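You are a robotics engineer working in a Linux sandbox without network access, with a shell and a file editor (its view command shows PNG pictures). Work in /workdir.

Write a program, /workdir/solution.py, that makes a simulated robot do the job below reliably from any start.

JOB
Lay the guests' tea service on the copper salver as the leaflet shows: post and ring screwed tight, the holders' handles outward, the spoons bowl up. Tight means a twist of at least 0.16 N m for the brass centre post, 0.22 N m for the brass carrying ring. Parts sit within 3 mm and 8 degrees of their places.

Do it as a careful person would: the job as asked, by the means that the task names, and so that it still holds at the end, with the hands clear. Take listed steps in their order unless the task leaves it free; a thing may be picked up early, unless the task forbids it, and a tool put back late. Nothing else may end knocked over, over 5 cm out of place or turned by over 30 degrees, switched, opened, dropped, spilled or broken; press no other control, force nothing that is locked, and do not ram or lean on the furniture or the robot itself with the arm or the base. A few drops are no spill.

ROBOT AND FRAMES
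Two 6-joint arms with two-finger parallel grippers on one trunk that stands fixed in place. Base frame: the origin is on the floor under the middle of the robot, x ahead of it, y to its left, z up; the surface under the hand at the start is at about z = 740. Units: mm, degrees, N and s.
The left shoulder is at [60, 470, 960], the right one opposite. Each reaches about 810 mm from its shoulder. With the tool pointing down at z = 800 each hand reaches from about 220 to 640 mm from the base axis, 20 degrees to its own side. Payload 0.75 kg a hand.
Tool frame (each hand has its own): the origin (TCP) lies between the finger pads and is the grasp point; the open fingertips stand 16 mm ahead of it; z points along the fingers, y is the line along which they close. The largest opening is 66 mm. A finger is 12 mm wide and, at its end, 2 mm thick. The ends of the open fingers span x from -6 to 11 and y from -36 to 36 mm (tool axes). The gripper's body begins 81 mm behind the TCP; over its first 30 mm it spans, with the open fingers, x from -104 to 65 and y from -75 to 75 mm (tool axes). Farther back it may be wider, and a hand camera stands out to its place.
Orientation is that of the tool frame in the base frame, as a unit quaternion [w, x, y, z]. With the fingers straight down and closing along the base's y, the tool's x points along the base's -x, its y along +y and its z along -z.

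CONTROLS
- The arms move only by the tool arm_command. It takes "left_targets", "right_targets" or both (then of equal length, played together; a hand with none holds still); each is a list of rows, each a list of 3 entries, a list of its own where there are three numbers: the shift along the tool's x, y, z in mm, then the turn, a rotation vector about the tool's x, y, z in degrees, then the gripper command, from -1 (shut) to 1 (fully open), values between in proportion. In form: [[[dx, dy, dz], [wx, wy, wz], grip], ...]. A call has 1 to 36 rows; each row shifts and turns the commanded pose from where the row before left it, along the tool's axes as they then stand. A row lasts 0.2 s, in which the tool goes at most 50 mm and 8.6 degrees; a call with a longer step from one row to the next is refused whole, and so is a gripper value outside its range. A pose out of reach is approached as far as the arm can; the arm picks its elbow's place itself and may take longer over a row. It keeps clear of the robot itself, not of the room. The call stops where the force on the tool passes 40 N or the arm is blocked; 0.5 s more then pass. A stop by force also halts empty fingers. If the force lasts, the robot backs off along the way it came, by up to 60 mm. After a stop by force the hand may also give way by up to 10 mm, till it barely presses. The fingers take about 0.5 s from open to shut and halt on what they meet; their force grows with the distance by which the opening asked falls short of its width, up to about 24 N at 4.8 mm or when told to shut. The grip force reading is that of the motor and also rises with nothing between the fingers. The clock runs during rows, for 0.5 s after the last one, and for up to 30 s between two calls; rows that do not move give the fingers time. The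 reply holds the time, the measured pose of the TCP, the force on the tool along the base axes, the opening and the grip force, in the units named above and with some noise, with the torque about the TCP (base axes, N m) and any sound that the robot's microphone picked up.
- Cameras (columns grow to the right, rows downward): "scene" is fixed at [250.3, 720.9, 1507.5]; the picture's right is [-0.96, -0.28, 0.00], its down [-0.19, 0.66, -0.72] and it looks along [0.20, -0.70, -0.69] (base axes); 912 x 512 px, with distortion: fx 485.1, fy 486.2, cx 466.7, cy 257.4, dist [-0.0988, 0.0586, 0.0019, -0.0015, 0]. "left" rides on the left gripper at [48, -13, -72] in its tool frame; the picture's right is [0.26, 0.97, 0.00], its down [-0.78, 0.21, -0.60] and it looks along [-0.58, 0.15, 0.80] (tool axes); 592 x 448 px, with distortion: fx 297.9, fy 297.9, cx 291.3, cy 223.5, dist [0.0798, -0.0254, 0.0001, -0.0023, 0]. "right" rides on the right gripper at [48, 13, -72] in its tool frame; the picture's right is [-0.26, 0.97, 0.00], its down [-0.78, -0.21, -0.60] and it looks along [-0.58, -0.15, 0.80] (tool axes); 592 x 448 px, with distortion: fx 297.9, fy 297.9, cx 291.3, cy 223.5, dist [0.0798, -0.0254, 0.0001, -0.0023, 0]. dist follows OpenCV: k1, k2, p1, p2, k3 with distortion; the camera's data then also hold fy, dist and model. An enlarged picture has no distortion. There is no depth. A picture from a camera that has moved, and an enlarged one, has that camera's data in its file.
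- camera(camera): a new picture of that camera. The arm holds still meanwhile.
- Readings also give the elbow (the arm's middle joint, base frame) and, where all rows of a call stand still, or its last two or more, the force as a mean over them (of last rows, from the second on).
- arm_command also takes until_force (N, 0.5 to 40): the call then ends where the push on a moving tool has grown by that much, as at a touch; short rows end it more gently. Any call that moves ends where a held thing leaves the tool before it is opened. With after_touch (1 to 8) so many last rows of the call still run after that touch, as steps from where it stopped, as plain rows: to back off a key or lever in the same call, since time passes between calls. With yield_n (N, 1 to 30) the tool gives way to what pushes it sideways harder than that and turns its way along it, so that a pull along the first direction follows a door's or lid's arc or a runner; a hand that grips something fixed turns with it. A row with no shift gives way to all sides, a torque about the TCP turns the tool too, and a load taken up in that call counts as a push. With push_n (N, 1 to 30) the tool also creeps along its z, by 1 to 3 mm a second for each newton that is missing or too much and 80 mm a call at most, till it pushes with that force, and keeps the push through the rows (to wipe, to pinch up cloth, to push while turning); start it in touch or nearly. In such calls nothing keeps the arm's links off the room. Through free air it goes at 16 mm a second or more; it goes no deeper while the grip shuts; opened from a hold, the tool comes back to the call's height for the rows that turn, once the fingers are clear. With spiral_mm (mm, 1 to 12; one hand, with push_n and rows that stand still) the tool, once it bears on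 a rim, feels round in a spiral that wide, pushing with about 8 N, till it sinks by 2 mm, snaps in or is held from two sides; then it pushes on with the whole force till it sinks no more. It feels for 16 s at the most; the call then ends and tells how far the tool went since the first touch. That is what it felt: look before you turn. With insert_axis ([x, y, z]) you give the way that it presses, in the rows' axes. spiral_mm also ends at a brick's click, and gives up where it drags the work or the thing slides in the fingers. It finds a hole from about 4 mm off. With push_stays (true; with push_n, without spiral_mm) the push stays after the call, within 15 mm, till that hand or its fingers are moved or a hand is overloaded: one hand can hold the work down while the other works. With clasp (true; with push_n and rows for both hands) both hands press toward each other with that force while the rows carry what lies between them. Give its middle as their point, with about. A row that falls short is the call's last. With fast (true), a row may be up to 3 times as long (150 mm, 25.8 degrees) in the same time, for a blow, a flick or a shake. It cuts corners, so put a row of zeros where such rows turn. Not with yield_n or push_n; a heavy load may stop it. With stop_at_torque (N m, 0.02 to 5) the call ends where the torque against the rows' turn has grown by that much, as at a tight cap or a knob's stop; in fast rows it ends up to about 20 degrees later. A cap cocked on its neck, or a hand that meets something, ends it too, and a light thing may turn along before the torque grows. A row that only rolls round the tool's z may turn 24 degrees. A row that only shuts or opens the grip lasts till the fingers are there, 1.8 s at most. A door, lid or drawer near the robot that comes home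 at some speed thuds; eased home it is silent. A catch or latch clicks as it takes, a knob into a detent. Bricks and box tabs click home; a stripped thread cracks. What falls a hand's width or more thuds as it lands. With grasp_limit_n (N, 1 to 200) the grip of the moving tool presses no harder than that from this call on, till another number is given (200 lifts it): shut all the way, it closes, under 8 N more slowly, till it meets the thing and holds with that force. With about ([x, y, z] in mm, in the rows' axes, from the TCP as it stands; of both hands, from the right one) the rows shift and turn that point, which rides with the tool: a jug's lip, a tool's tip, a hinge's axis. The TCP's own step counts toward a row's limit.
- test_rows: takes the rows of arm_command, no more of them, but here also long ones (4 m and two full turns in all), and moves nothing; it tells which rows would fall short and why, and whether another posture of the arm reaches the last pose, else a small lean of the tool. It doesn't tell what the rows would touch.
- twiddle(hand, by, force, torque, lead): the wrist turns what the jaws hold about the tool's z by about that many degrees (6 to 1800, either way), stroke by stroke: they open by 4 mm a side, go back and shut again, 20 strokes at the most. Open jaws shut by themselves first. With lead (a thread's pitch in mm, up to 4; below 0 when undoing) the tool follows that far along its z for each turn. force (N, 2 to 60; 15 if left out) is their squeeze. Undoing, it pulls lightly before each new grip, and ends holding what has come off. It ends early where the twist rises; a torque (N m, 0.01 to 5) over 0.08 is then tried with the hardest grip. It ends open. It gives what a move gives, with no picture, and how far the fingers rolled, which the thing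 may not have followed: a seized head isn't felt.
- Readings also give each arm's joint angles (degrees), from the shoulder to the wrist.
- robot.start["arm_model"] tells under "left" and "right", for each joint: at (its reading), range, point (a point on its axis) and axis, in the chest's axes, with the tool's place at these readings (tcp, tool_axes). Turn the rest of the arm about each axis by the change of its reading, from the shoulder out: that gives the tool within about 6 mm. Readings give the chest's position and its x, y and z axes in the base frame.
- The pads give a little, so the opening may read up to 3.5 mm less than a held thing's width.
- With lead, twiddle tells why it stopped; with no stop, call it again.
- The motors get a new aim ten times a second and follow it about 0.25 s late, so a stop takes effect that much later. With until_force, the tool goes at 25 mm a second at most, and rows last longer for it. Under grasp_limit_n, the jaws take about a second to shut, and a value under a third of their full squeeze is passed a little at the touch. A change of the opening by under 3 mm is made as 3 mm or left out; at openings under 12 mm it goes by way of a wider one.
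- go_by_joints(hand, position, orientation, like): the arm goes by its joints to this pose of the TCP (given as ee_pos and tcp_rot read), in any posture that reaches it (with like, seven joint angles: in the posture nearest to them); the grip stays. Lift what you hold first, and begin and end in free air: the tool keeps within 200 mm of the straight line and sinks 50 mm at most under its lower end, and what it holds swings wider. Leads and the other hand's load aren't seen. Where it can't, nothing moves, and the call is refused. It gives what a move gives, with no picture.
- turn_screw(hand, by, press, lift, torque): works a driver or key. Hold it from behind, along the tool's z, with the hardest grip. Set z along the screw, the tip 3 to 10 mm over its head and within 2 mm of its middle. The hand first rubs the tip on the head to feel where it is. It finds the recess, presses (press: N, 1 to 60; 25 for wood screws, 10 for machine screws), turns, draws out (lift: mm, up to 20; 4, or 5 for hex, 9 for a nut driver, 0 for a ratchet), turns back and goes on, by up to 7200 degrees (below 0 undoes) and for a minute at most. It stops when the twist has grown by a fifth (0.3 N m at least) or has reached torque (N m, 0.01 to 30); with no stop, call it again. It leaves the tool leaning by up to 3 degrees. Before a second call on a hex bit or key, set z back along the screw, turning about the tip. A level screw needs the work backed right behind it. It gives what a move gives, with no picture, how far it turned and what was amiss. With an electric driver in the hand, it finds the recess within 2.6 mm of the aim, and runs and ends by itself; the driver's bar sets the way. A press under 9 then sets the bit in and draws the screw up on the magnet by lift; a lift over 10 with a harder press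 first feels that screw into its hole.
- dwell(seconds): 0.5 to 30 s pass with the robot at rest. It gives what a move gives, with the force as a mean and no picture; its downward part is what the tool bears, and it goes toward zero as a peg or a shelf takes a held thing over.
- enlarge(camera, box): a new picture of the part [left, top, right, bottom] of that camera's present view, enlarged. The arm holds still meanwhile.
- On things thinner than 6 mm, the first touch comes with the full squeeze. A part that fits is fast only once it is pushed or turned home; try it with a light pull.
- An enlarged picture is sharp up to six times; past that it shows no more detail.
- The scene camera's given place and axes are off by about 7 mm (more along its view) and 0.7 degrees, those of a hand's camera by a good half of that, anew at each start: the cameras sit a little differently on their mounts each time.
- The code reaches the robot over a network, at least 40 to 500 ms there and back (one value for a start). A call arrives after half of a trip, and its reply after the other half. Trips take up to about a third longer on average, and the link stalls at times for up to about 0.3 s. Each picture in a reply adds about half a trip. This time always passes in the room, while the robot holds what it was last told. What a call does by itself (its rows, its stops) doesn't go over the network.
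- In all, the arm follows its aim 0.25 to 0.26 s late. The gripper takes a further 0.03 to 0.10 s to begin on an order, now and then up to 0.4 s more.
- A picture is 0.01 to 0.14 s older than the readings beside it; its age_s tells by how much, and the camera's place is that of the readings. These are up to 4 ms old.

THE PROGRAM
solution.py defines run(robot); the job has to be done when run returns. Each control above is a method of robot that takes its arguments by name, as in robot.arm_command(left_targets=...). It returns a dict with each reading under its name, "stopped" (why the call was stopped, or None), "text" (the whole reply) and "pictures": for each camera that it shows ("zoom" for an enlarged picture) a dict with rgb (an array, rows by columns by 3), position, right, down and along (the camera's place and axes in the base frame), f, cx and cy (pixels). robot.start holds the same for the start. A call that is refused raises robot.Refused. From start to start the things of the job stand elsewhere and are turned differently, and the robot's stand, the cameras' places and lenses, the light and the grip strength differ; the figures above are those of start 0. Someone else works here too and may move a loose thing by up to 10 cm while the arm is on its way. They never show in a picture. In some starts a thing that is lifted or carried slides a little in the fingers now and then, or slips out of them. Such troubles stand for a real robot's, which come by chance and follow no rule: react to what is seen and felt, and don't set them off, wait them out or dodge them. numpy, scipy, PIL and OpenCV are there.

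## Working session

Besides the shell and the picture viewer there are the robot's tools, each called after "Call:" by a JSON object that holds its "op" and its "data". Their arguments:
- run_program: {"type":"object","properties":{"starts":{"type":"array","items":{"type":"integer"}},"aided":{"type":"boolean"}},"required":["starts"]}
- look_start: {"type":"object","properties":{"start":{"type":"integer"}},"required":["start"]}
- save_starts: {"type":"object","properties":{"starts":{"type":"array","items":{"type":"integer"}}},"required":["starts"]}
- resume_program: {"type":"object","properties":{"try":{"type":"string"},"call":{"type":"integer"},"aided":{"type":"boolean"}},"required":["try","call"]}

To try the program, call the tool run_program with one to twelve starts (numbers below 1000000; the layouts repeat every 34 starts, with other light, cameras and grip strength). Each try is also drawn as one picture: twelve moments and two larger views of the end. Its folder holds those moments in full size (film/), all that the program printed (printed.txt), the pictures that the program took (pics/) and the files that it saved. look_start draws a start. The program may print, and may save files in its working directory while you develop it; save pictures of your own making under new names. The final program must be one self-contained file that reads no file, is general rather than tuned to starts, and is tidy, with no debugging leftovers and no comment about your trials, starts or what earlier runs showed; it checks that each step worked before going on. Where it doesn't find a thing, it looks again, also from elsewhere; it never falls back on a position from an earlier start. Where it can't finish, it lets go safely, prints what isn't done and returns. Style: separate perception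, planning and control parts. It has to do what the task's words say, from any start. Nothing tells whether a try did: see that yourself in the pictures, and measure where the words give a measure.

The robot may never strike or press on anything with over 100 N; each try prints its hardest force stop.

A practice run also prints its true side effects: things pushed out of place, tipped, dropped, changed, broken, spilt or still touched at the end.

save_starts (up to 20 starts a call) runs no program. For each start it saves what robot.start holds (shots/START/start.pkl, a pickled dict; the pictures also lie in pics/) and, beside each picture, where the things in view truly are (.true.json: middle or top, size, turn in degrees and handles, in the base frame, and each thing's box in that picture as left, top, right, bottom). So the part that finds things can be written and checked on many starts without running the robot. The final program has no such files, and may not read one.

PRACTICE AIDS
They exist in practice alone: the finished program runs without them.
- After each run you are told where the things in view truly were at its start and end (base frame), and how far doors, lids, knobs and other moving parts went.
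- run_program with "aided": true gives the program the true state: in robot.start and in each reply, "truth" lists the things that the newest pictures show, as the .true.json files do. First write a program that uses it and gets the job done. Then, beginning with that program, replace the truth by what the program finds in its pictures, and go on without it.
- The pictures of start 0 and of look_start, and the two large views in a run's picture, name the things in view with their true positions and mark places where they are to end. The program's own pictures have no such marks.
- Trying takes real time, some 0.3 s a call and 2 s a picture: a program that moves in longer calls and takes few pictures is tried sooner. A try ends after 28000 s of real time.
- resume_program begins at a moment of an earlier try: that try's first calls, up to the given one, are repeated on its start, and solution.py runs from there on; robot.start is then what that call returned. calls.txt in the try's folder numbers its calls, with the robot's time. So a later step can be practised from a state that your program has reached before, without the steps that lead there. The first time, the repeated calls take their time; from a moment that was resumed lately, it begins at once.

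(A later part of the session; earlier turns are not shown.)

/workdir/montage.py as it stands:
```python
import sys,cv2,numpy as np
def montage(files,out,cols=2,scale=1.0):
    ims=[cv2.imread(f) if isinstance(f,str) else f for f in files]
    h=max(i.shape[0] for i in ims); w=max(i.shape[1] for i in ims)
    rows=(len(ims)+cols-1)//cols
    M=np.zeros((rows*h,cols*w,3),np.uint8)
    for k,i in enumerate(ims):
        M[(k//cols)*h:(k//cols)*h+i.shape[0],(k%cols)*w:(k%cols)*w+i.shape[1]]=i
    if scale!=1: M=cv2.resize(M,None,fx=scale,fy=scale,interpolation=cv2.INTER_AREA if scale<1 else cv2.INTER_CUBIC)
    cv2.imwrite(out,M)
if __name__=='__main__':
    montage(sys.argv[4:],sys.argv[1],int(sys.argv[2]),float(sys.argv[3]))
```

```bash
cd /workdir; ls -R runs/003_start2; cat runs/003_start2/calls.txt; tail -c 1500 runs/003_start2/printed.txt;  python3 montage.py v/m.png 2 1 $(ls runs/003_start2/pics/*zoom*.png | head -7);  python3 montage.py v/m2.png 2 1 $(ls runs/003_start2/pics/*zoom*.png | tail -4)
```

```text
runs/003_start2:
calls.txt
film
film.png
pics
printed.txt
solution.py

runs/003_start2/film:
00_0s.png
01_0s.png
02_0s.png
03_0s.png
04_0s.png
05_0s.png
06_1s.png
07_1s.png
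08_1s.png
09_1s.png
10_1s.png
11_1s.png

runs/003_start2/pics:
000_left.json
000_left.png
000_right.json
000_right.png
000_scene.json
000_scene.png
001_zoom.json
001_zoom.png
002_zoom.json
002_zoom.png
003_zoom.json
003_zoom.png
004_zoom.json
004_zoom.png
005_zoom.json
005_zoom.png
006_zoom.json
006_zoom.png
007_zoom.json
007_zoom.png
008_zoom.json
008_zoom.png
009_zoom.json
009_zoom.png
010_zoom.json
010_zoom.png
011_zoom.json
011_zoom.png
1 0.1 s enlarge
2 0.2 s enlarge
3 0.3 s enlarge
4 0.4 s enlarge
5 0.6 s enlarge
6 0.7 s enlarge
7 0.8 s enlarge
8 0.9 s enlarge
9 1.0 s enlarge
10 1.1 s enlarge
11 1.2 s enlarge
4045, -0.4265, -0.809 ]), 'along': array([ 0.5566,  0.587 , -0.5878]), 'f': 3992.0, 'cx': -298.7, 'cy': 813.4, 'age_s': 0.024, 'rgb': (514, 912, 3)}
{'position': array([-224.3, -548.7, 1412.8]), 'right': array([ 0.7256, -0.6881,  0.    ]), 'down': array([-0.4045, -0.4265, -0.809 ]), 'along': array([ 0.5566,  0.587 , -0.5878]), 'f': 4034.8, 'cx': 17.2, 'cy': 625.0, 'age_s': 0.035, 'rgb': (514, 912, 3)}
{'position': array([-224.3, -548.7, 1412.8]), 'right': array([ 0.7256, -0.6881,  0.    ]), 'down': array([-0.4045, -0.4265, -0.809 ]), 'along': array([ 0.5566,  0.587 , -0.5878]), 'f': 2947.9, 'cx': 510.7, 'cy': 268.3, 'age_s': 0.022, 'rgb': (514, 912, 3)}
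{'position': array([-224.3, -548.7, 1412.8]), 'right': array([ 0.7256, -0.6881,  0.    ]), 'down': array([-0.4045, -0.4265, -0.809 ]), 'along': array([ 0.5566,  0.587 , -0.5878]), 'f': 2291.2, 'cx': -33.7, 'cy': 211.3, 'age_s': 0.042, 'rgb': (514, 912, 3)}
{'position': array([-224.3, -548.7, 1412.8]), 'right': array([ 0.7256, -0.6881,  0.    ]), 'down': array([-0.4045, -0.4265, -0.809 ]), 'along': array([ 0.5566,  0.587 , -0.5878]), 'f': 2141.4, 'cx': 735.9, 'cy': 505.0, 'age_s': 0.029, 'rgb': (514, 912, 3)}
{'position': array([-224.3, -548.7, 1412.8]), 'right': array([ 0.7256, -0.6881,  0.    ]), 'down': array([-0.4045, -0.4265, -0.809 ]), 'along': array([ 0.5566,  0.587 , -0.5878]), 'f': 2126.8, 'cx': 152.5, 'cy': -109.5, 'age_s': 0.04, 'rgb': (514, 912, 3)}
3.37 times; it has an f, cx and cy of its own
['Refused', 'start']
```

View /workdir/v/m.png

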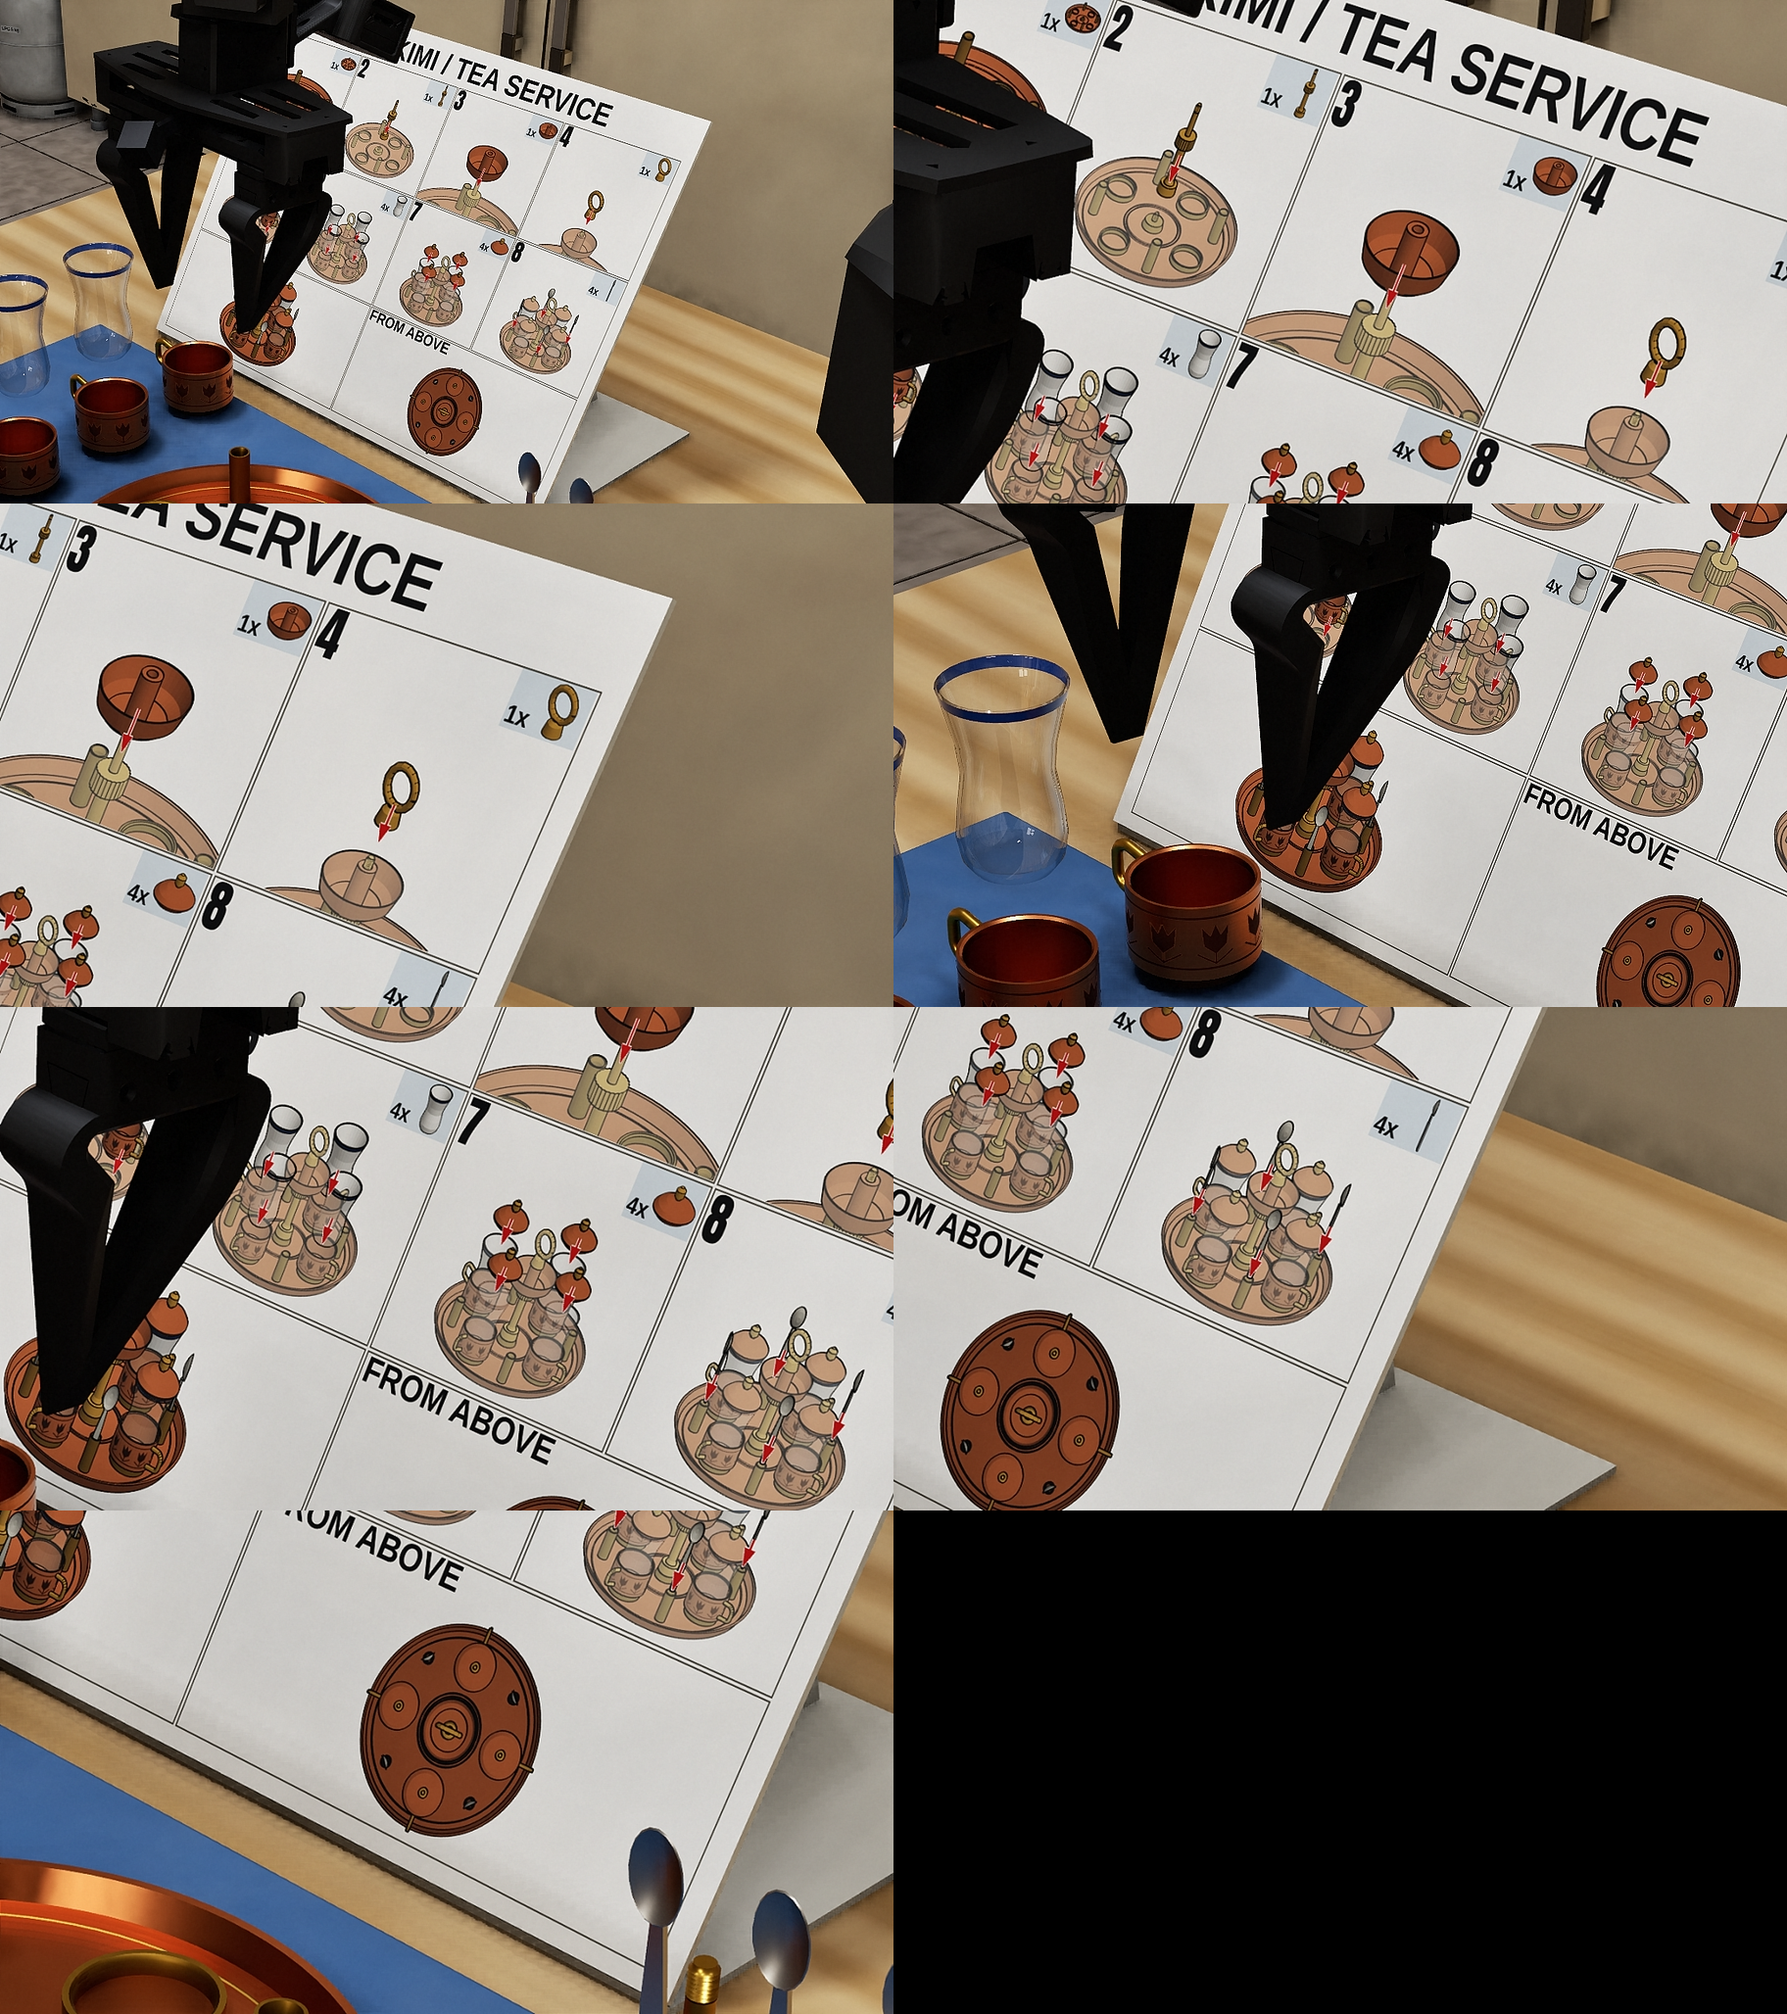

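View /workdir/v/m2.png

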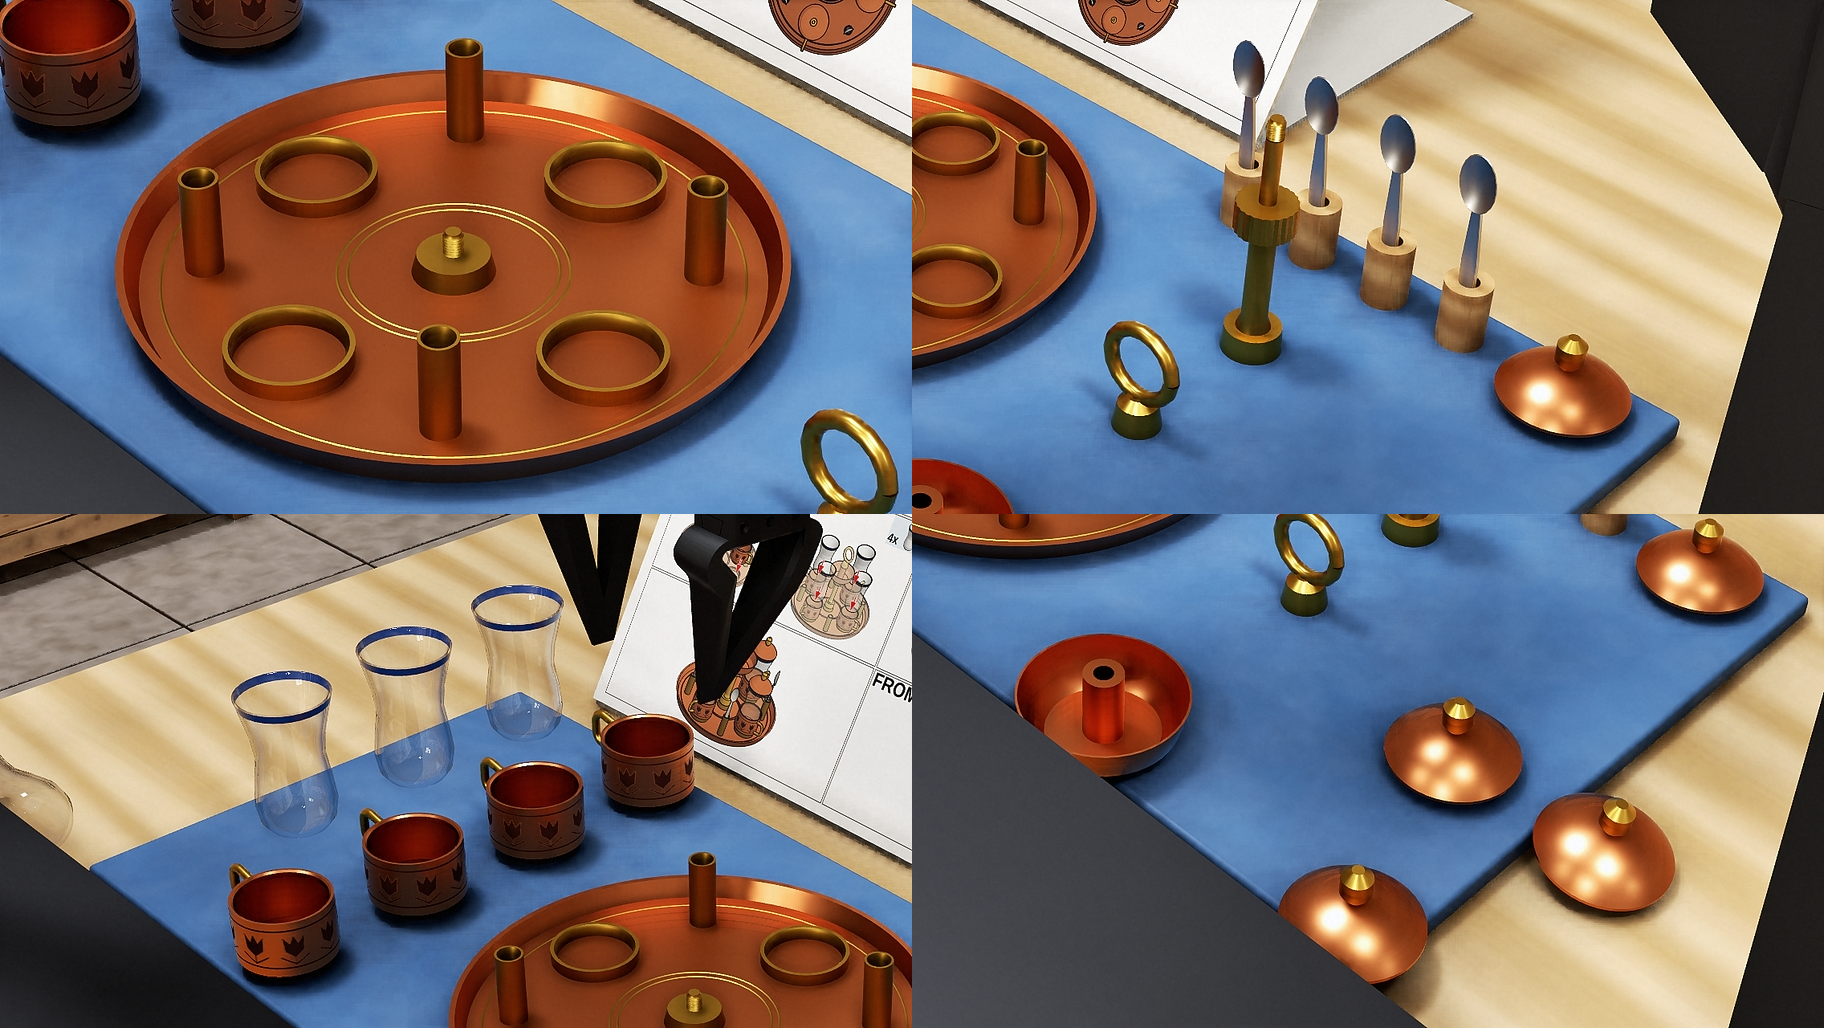

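View /workdir/runs/003_start2/film.png

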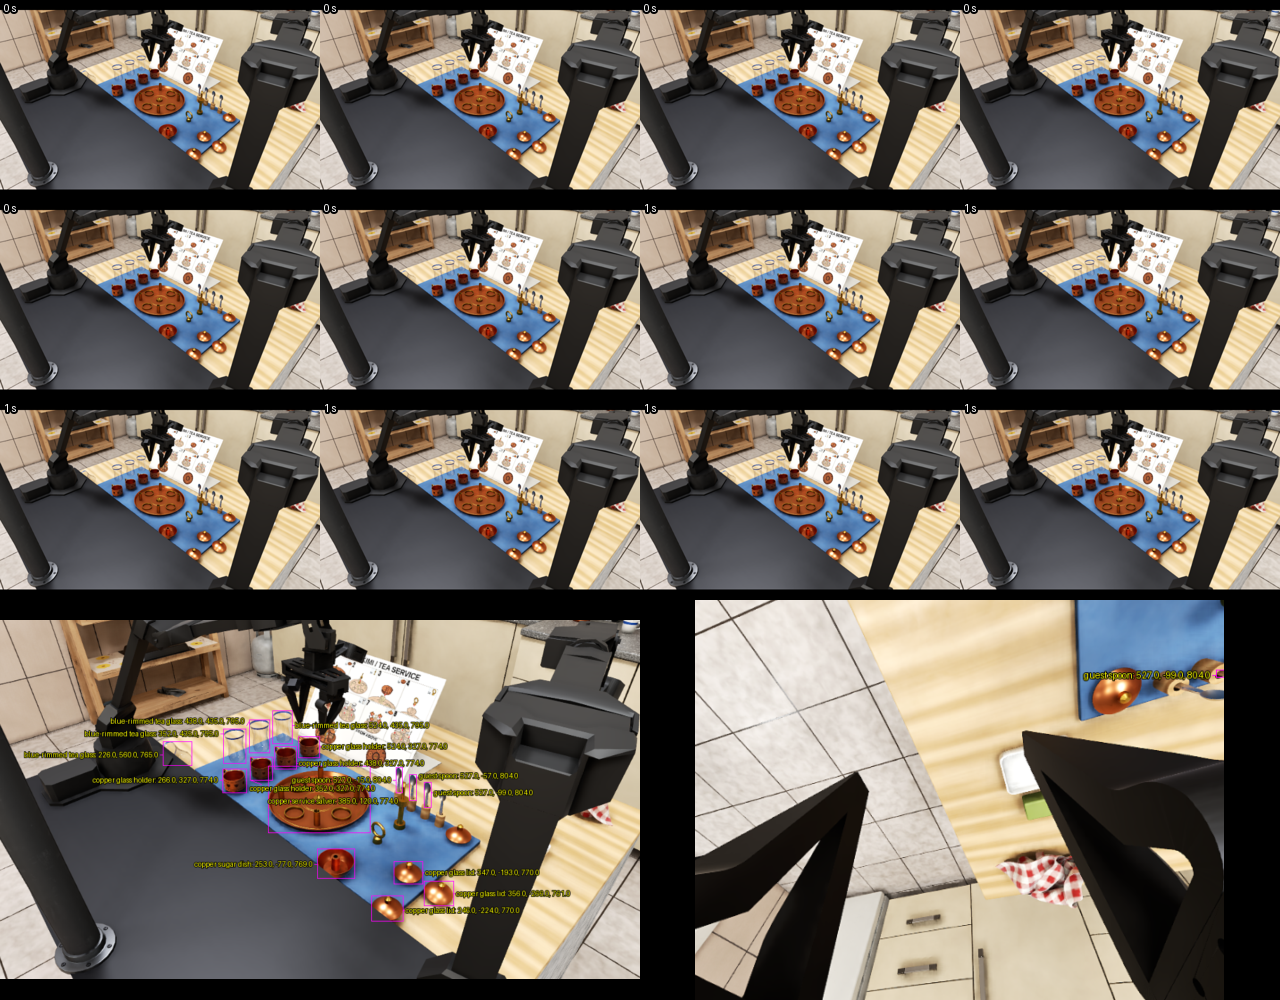

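```bash
cd /workdir; cat > lay.py <<'E'
import pickle,json,numpy as np
def truth(i):
    seen={}
    for c in ['scene','left','right']:
        for t in json.load(open(f'shots/{i}/pics/000_{c}.true.json'))['things']:
            seen[(t['name'],tuple(t['centre']))]=t
    return [seen[k] for k in sorted(seen)]
if __name__=='__main__':
  for i in range(40):
    T=truth(i); s=pickle.load(open(f'shots/{i}/start.pkl','rb'))
    sv=[t for t in T if 'salver' in t['name']][0]
    c=np.array(sv['centre'])
    o=f"{i}: salver {sv['centre'][:2]} {sv['yaw']} cam {s['pictures']['scene']['position'].round()} L{np.round(s['left_ee_pos'])} R{np.round(s['right_ee_pos'])} n={len(T)}\n    "
    for t in T:
        d=(np.array(t['centre'])-c).astype(int)
        n=t['name'].split()[-1]
        if n=='salver': continue
        if n=='spoon' and d[0]==142 and t['tilt']<6: continue
        if n=='glass' and d[1]==315 and t['yaw']==-90: continue
        if n=='holder' and d[1]==207 and t['yaw']==90: continue
        if n=='lid' and d[1]==-318 and t['yaw']==-90: continue
        o+=f"{n}({t['centre'][0]:.0f},{t['centre'][1]:.0f},{t['centre'][2]:.0f} y{t['yaw']:.0f}"+(f" T{t['tilt']}" if t['tilt'] else '')+") "
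    print(o)
E
python3 lay.py
```

```text
0: salver [485.0, 70.0] -90.0 cam [ 250.  721. 1508.] L[ 288.   14. 1047.] R[ 325. -341. 1090.] n=16
    glass(352,373,795 y-81) lid(534,-326,758 y93) lid(607,-323,758 y92) dish(383,-135,769 y-90) 
1: salver [485.0, 120.0] -90.0 cam [  21.  850. 1395.] L[349.  42. 960.] R[ 400. -354. 1022.] n=16
    glass(365,533,783 y26) holder(332,309,774 y138) lid(346,-213,770 y20) lid(448,-162,770 y23) lid(619,-289,758 y89) dish(327,-95,767 y-4 T27) 
2: salver [385.0, 120.0] -90.0 cam [-224. -549. 1413.] L[ 287.   19. 1042.] R[ 408. -383. 1059.] n=16
    glass(226,560,765 y-168 T86) lid(246,-224,770 y-69) lid(347,-193,770 y-88) lid(356,-266,761 y2 T7) dish(253,-77,769 y-4) 
3: salver [485.0, 220.0] -90.0 cam [ 260. 1016. 1464.] L[ 336.  106. 1030.] R[ 332. -118.  998.] n=16
    glass(332,669,765 y11 T86) lid(380,-106,770 y13) lid(493,-181,758 y-81) dish(339,22,769 y74) 
4: salver [485.0, 220.0] -90.0 cam [ 156. 1049. 1420.] L[ 371.  191. 1021.] R[ 321. -146. 1021.] n=16
    glass(367,672,765 y167 T86) glass(681,645,765 y-22 T86) holder(349,413,774 y58) lid(318,-96,765 y98 T21) lid(444,-178,758 y-177) dish(372,26,769 y-19) 
5: salver [385.0, 70.0] -90.0 cam [ -74. -494. 1622.] L[351.  20. 969.] R[ 322. -393. 1033.] n=16
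    glass(229,515,765 y-153 T86) dish(283,-135,769 y-90) 
6: salver [485.0, 120.0] -90.0 cam [  56. 1094. 1624.] L[342.  84. 985.] R[ 339. -245. 1082.] n=16
    glass(360,426,795 y-143) lid(320,-226,766 y83 T23) lid(430,-253,766 y65 T25) lid(590,-271,758 y89) dish(383,-85,769 y-90) 
7: salver [435.0, 120.0] -90.0 cam [  99. -503. 1651.] L[ 379.  642. 1030.] R[ 434. -407. 1056.] n=16
    glass(319,504,783 y-40) holder(257,302,763 y-173 T25) lid(274,-212,767 y48 T29) lid(403,-218,770 y-96) lid(489,-289,758 y16) dish(294,-64,769 y-89) 
8: salver [485.0, 120.0] -90.0 cam [ 163.  742. 1600.] L[346.  66. 960.] R[ 350. -228. 1061.] n=16
    glass(367,475,795 y-31) lid(315,-183,765 y78 T19) lid(399,-205,770 y93) lid(579,-286,758 y-42) dish(383,-85,769 y-90) 
9: salver [485.0, 120.0] -90.0 cam [ 214.  617. 1589.] L[ 280.   71. 1054.] R[ 406. -304.  992.] n=16
    lid(353,-198,770 y-24) lid(525,-273,758 y-5) dish(324,-70,766 y149 T23) 
10: salver [485.0, 70.0] -90.0 cam [  96.  655. 1685.] L[ 389.  623. 1041.] R[ 398. -325. 1018.] n=16
    glass(346,512,765 y174 T86) dish(383,-135,769 y-90) 
11: salver [485.0, 170.0] -90.0 cam [-331.  825. 1831.] L[ 356.  679. 1008.] R[ 377. -231. 1044.] n=16
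    glass(343,612,765 y175 T86) lid(360,-129,770 y-178) lid(448,-106,770 y-1) lid(458,-244,758 y-54) lid(618,-246,758 y-111) dish(353,-24,769 y88) 
12: salver [485.0, 120.0] -90.0 cam [ 235. -480. 1666.] L[ 286.   32. 1039.] R[ 470. -349. 1012.] n=16
    glass(369,386,795 y-44) holder(365,296,774 y-176) lid(371,-224,770 y-77) lid(576,-281,758 y158) dish(441,-82,769 y-179) 
13: salver [385.0, 170.0] -90.0 cam [ -60.  837. 1510.] L[ 343.   82. 1020.] R[ 343. -239. 1041.] n=16
    glass(264,602,765 y176 T86) glass(638,466,765 y90 T86) lid(260,-164,770 y-61) dish(242,-30,769 y76) 
14: salver [485.0, 70.0] -90.0 cam [ 207.  818. 1474.] L[347.  62. 994.] R[ 359. -356. 1012.] n=16
    glass(325,473,783 y-91) lid(321,-252,766 y-149 T24) dish(352,-148,769 y164) 
15: salver [535.0, 170.0] -90.0 cam [-139. 1176. 1562.] L[ 343.   81. 1015.] R[ 356. -219. 1046.] n=16
    glass(377,618,765 y-1 T86) holder(404,363,774 y120) lid(362,-119,764 y0 T17) lid(472,-235,758 y123) dish(433,-35,769 y-90) 
16: salver [385.0, 170.0] -90.0 cam [-145. -474. 1495.] L[ 340.   92. 1023.] R[ 389. -230. 1002.] n=16
    glass(280,615,765 y175 T86) lid(251,-165,770 y-19) lid(344,-241,758 y71) dish(236,-56,769 y-173) 
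17: salver [385.0, 120.0] -90.0 cam [-388. 1377. 1793.] L[350.  35. 986.] R[ 414. -398. 1087.] n=16
    glass(233,516,783 y99) holder(247,305,774 y-22) lid(222,-227,766 y-44 T25) lid(414,-290,758 y67) dish(283,-85,769 y-90) 
18: salver [435.0, 70.0] -90.0 cam [ -115. -1048.  2139.] L[350.  29. 959.] R[ 304. -344. 1038.] n=16
    glass(289,514,765 y0 T86) lid(337,-225,770 y169) lid(371,-334,758 y-100) lid(474,-329,758 y74) dish(333,-135,769 y-90) 
19: salver [435.0, 170.0] -90.0 cam [ 270.  815. 1499.] L[ 283.   59. 1056.] R[ 368. -259. 1085.] n=16
    lid(265,-141,765 y-97 T19) lid(348,-154,770 y-12) lid(495,-227,758 y17) dish(377,-26,769 y89) 
20: salver [385.0, 70.0] -90.0 cam [-1070.  1088.  2262.] L[ 351.   26. 1014.] R[ 399. -366. 1062.] n=16
    glass(237,460,783 y117) lid(246,-238,770 y47) dish(265,-121,769 y64) 
21: salver [485.0, 70.0] -90.0 cam [ 382.  857. 1431.] L[351.  14. 959.] R[ 407. -442.  986.] n=16
    glass(349,357,795 y13) glass(659,477,783 y180) holder(336,254,774 y96) lid(456,-309,765 y31 T20) lid(571,-339,758 y-134) dish(383,-135,769 y-90) 
22: salver [435.0, 170.0] -90.0 cam [ 174. -945. 1687.] L[ 280.   67. 1057.] R[ 435. -350.  994.] n=16
    glass(244,597,765 y20 T86) lid(294,-177,770 y120) lid(383,-244,758 y68) dish(333,-35,769 y-90) 
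23: salver [435.0, 20.0] -90.0 cam [-169. -424. 1603.] L[405. 577. 952.] R[ 331. -422. 1007.] n=16
    glass(276,411,783 y111) lid(400,-378,758 y-35) lid(568,-376,758 y-3) dish(303,-176,769 y139) 
24: salver [535.0, 170.0] -90.0 cam [-229. -187. 1438.] L[ 355.  681. 1046.] R[ 393. -224.  990.] n=16
    glass(413,564,783 y18) lid(411,-138,770 y155) lid(625,-241,758 y-174) dish(400,-25,769 y115) 
25: salver [435.0, 20.0] -90.0 cam [ 467. -790. 1461.] L[351.  16. 958.] R[ 355. -415. 1003.] n=16
    glass(275,412,783 y-104) lid(397,-324,770 y-78) lid(511,-382,758 y69) dish(297,-188,769 y101) 
26: salver [485.0, 170.0] -90.0 cam [-422. -500. 1583.] L[ 333.  117. 1001.] R[ 348. -231. 1026.] n=16
    glass(363,581,783 y158) holder(346,364,774 y101) lid(365,-126,770 y-64) lid(542,-217,761 y-92 T7) dish(372,-22,769 y89) 
27: salver [435.0, 170.0] -90.0 cam [ 164.  922. 1572.] L[ 273.   94. 1058.] R[ 362. -208. 1045.] n=16
    glass(283,625,765 y-173 T86) lid(293,-129,770 y-35) lid(426,-236,758 y128) dish(333,-35,769 y-90) 
28: salver [485.0, 120.0] -90.0 cam [  24.  838. 1440.] L[349.  45. 960.] R[ 378. -313.  985.] n=16
    glass(364,561,766 y-175 T88) holder(344,309,774 y-89) lid(341,-195,770 y-20) lid(451,-271,758 y12) lid(548,-288,758 y-70) dish(366,-82,769 y-10) 
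29: salver [435.0, 120.0] -90.0 cam [ 275.  667. 1589.] L[ 277.   81. 1064.] R[ 350. -293. 1077.] n=16
    glass(328,455,795 y-180) lid(325,-173,770 y-176) lid(494,-259,765 y-171 T20) dish(309,-69,769 y-93) 
30: salver [385.0, 70.0] -90.0 cam [-341. 1151. 2094.] L[ 403.  589. 1033.] R[ 356. -400.  985.] n=16
    glass(247,429,795 y1) lid(249,-242,770 y92) lid(502,-314,764 y-1 T16) dish(308,-121,769 y-71) 
31: salver [435.0, 170.0] -90.0 cam [ 346.  912. 1482.] L[ 344.   77. 1025.] R[ 417. -249.  993.] n=16
    glass(312,564,783 y22) lid(339,-124,770 y-180) lid(373,-246,758 y66) dish(346,-22,769 y110) 
32: salver [435.0, 70.0] -90.0 cam [-228. -513. 1445.] L[ 395.  608. 1025.] R[ 323. -312. 1084.] n=16
    glass(294,524,765 y-177 T86) lid(266,-228,765 y-137 T20) lid(417,-316,761 y14 T7) lid(533,-347,758 y-98) dish(333,-135,769 y-90) 
33: salver [435.0, 120.0] -90.0 cam [ -108. -1130.  2017.] L[347.  56. 969.] R[ 328. -259. 1059.] n=16
    glass(315,470,795 y-151) lid(536,-285,758 y-31) dish(333,-85,769 y-90) 
34: salver [485.0, 70.0] -90.0 cam [ 140.  982. 1718.] L[350.  32. 959.] R[ 396. -348. 1076.] n=16
    glass(352,373,795 y-81) lid(534,-326,758 y93) lid(607,-323,758 y92) dish(383,-135,769 y-90) 
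35: salver [485.0, 120.0] -90.0 cam [ 119.  643. 1660.] L[ 280.   72. 1058.] R[ 455. -366. 1044.] n=16
    glass(365,533,783 y26) holder(332,309,774 y138) lid(346,-213,770 y20) lid(448,-162,770 y23) lid(619,-289,758 y89) dish(327,-95,767 y-4 T27) 
36: salver [385.0, 120.0] -90.0 cam [-199. -478. 1407.] L[ 286.   40. 1056.] R[ 346. -233. 1032.] n=16
    glass(226,560,765 y-168 T86) lid(246,-224,770 y-69) lid(347,-193,770 y-88) lid(356,-266,761 y2 T7) dish(253,-77,769 y-4) 
37: salver [485.0, 220.0] -90.0 cam [ 139. 1006. 1420.] L[390. 146. 970.] R[ 263. -119. 1086.] n=16
    glass(332,669,765 y11 T86) lid(380,-106,770 y13) lid(493,-181,758 y-81) dish(339,22,769 y74) 
38: salver [485.0, 220.0] -90.0 cam [  -7. -397. 2000.] L[378. 174. 998.] R[ 333. -114. 1007.] n=16
    glass(367,672,765 y167 T86) glass(681,645,765 y-22 T86) holder(349,413,774 y58) lid(318,-96,765 y98 T21) lid(444,-178,758 y-177) dish(372,26,769 y-19) 
39: salver [385.0, 70.0] -90.0 cam [ -17.  835. 1966.] L[ 351.   28. 1013.] R[ 384. -433. 1097.] n=16
    glass(229,515,765 y-153 T86) dish(283,-135,769 y-90) 
```

```bash
cd /workdir; cat > geo.py <<'E'
import numpy as np, cv2
def proj(p,P):
    P=np.asarray(P,float); d=P-np.asarray(p['position'])
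    x=d@np.asarray(p['right']); y=d@np.asarray(p['down']); z=d@np.asarray(p['along'])
    x=x/z;y=y/z
    if 'dist' in p and p['dist'] is not None:
        k1,k2,p1,p2,k3=p['dist']; r2=x*x+y*y; g=1+k1*r2+k2*r2*r2+k3*r2**3
        x,y=x*g+2*p1*x*y+p2*(r2+2*x*x), y*g+p1*(r2+2*y*y)+2*p2*x*y
    return np.stack([p['f']*x+p['cx'],p.get('fy',p['f'])*y+p['cy']],-1)
def ortho(p,x0,x1,y0,y1,z,s=1.0):
    # picture: x ahead = up, y left = left
    X,Y=np.meshgrid(np.arange(x1,x0,-1/s),np.arange(y1,y0,-1/s),indexing='ij')
    uv=proj(p,np.stack([X,Y,np.full_like(X,z)],-1)).astype(np.float32)
    return cv2.remap(np.ascontiguousarray(p['rgb'][...,::-1]),uv[...,0],uv[...,1],cv2.INTER_CUBIC)
E
python3 -c "
import pickle,numpy as np,cv2
from geo import *; from lay import truth; from montage import montage
ims=[]
for i in range(34):
    s=pickle.load(open(f'shots/{i}/start.pkl','rb')); c=[t for t in truth(i) if 'salver' in t['name']][0]['centre']
    p=s['pictures']['scene']
    P=np.array([[c[0]+a,c[1]+b,z] for a in(-190,190) for b in (-430,-40) for z in (740,860)])
    uv=proj(p,P); x0,y0=np.maximum(uv.min(0),0).astype(int); x1,y1=uv.max(0).astype(int)
    im=p['rgb'][y0:y1,x0:x1,::-1]; k=min(380/im.shape[1],280/im.shape[0]); im=cv2.resize(im,None,fx=k,fy=k,interpolation=cv2.INTER_CUBIC)
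    cv2.putText(im,str(i),(5,25),0,0.9,(0,0,255),2); ims.append(im)
montage(ims,'v/m.png',5)
"
```

```text
(no output)
```

View /workdir/v/m.png

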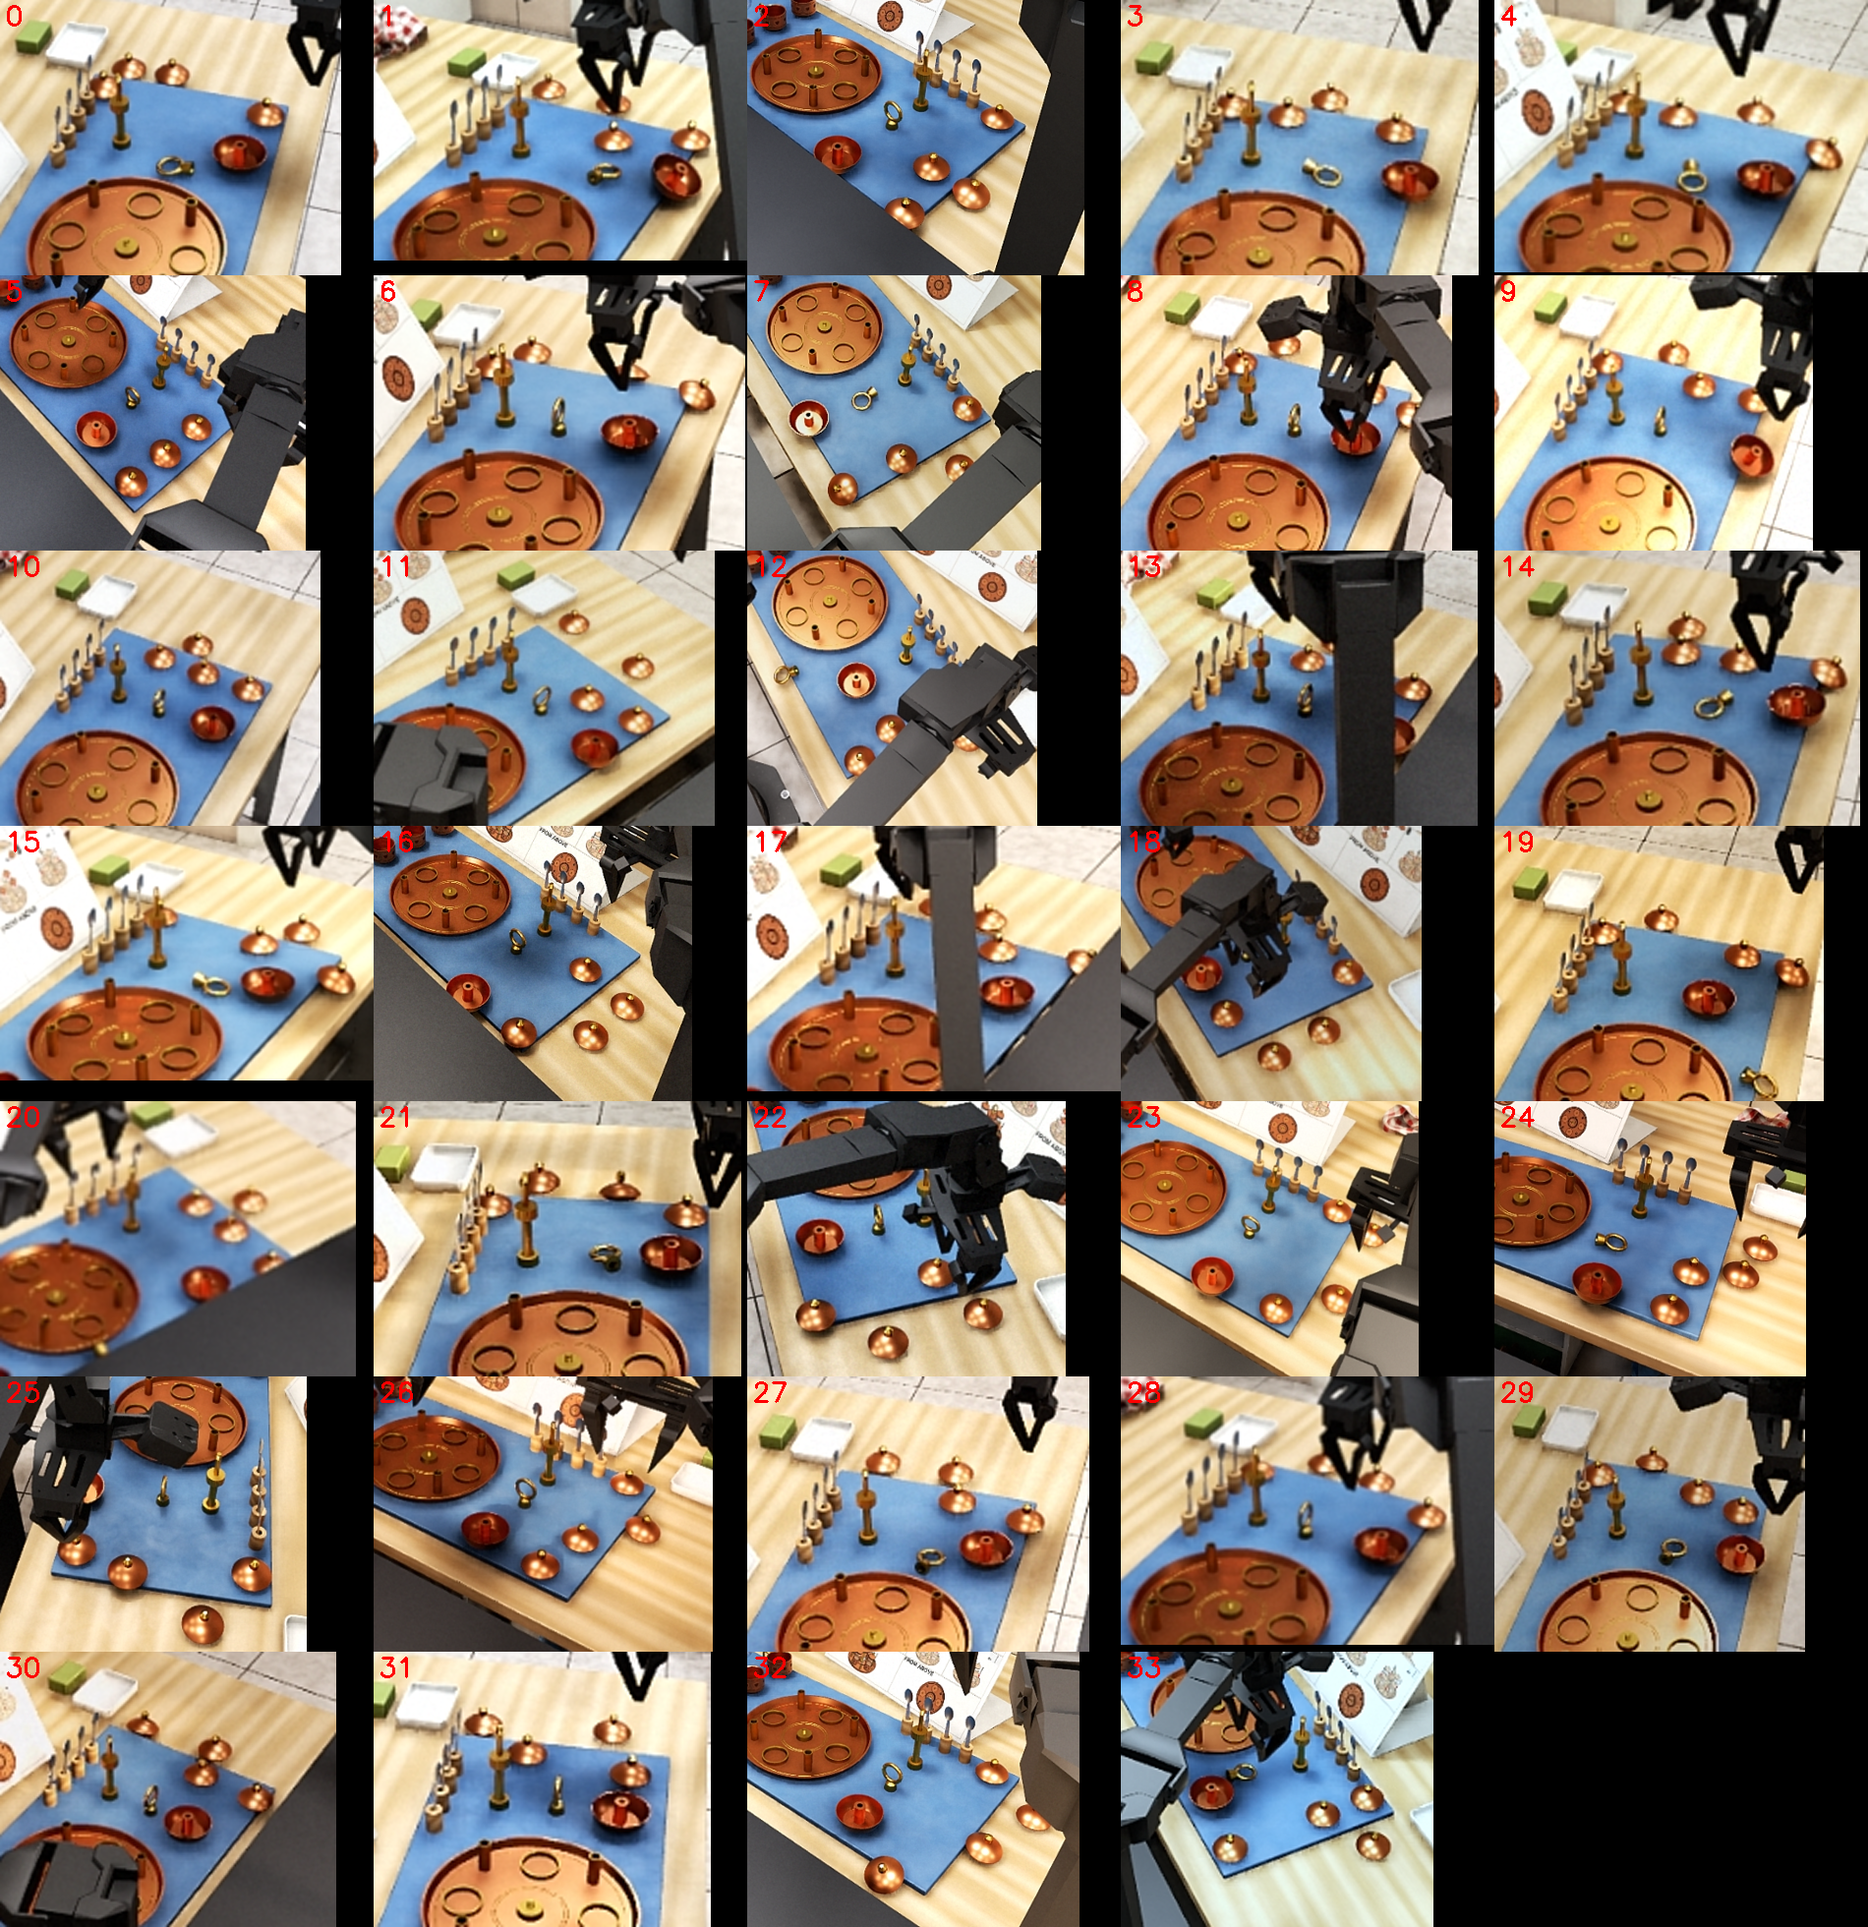

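```bash
cd /workdir; cat > solution.py <<'E'
import numpy as np, cv2, time, os, sys
from scipy.spatial.transform import Rotation as Rot
def show(r,h='left'):
    print(round(r['time_s'],2), r[h+'_ee_pos'], np.round(Rot.from_quat(np.roll(r[h+'_tcp_rot'],-1)).as_matrix()[:,2],3), r[h+'_wrist_force'], r[h+'_torque'], r[h+'_joint angles'], list(r.get('pictures',{})), r['stopped'])
def run(robot):
    print(os.getcwd(), sys.path, os.cpu_count(), os.path.exists('/workdir/geo.py'))
    show(robot.start)
    t=time.time()
    r=robot.arm_command(left_targets=[[[0,0,0],[0,0,0],1]]*2); print(time.time()-t); show(r); print(r['text']); print(r.keys())
    t=time.time()
    r=robot.arm_command(left_targets=[[[-25,25,20],[0,0,0],1]]*4); print(time.time()-t); show(r)
    for i in range(2):
        t=time.time(); r=robot.dwell(seconds=0.5); print(time.time()-t); show(r)
    for d in ([1,0,0],[-1,0,0],[0,1,0],[0,-1,0],[0,0,1],[0,0,-1]):
        print(d)
        for i in range(5):
            r=robot.arm_command(left_targets=[[d,[0,0,0],1]]); show(r)
    t=time.time(); r=robot.camera(camera='left'); print(time.time()-t, r.keys(), r['text'])
    t=time.time(); r=robot.enlarge(camera='left',box=[200,100,400,250]); print(time.time()-t, r.keys(), r['text'], r['pictures']['zoom']['rgb'].shape)
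    t=time.time(); r=robot.enlarge(camera='left',box=[0,0,592,448]); print(time.time()-t, r.keys(), r['text'], r['pictures']['zoom']['rgb'].shape)
    t=time.time(); r=robot.test_rows(left_targets=[[[-300,-300,20],[0,0,0],1]]); print(time.time()-t, r)
    t=time.time(); r=robot.go_by_joints(hand='left',position=[400,200,950],orientation=[0,0,1,0]); print(time.time()-t, r['text']); show(r)
    t=time.time(); r=robot.dwell(seconds=10); print(time.time()-t); show(r)
    t=time.process_time(); a=np.random.rand(1000,1000); b=a@a; print(time.process_time()-t)
E
```

```text
(no output)
```

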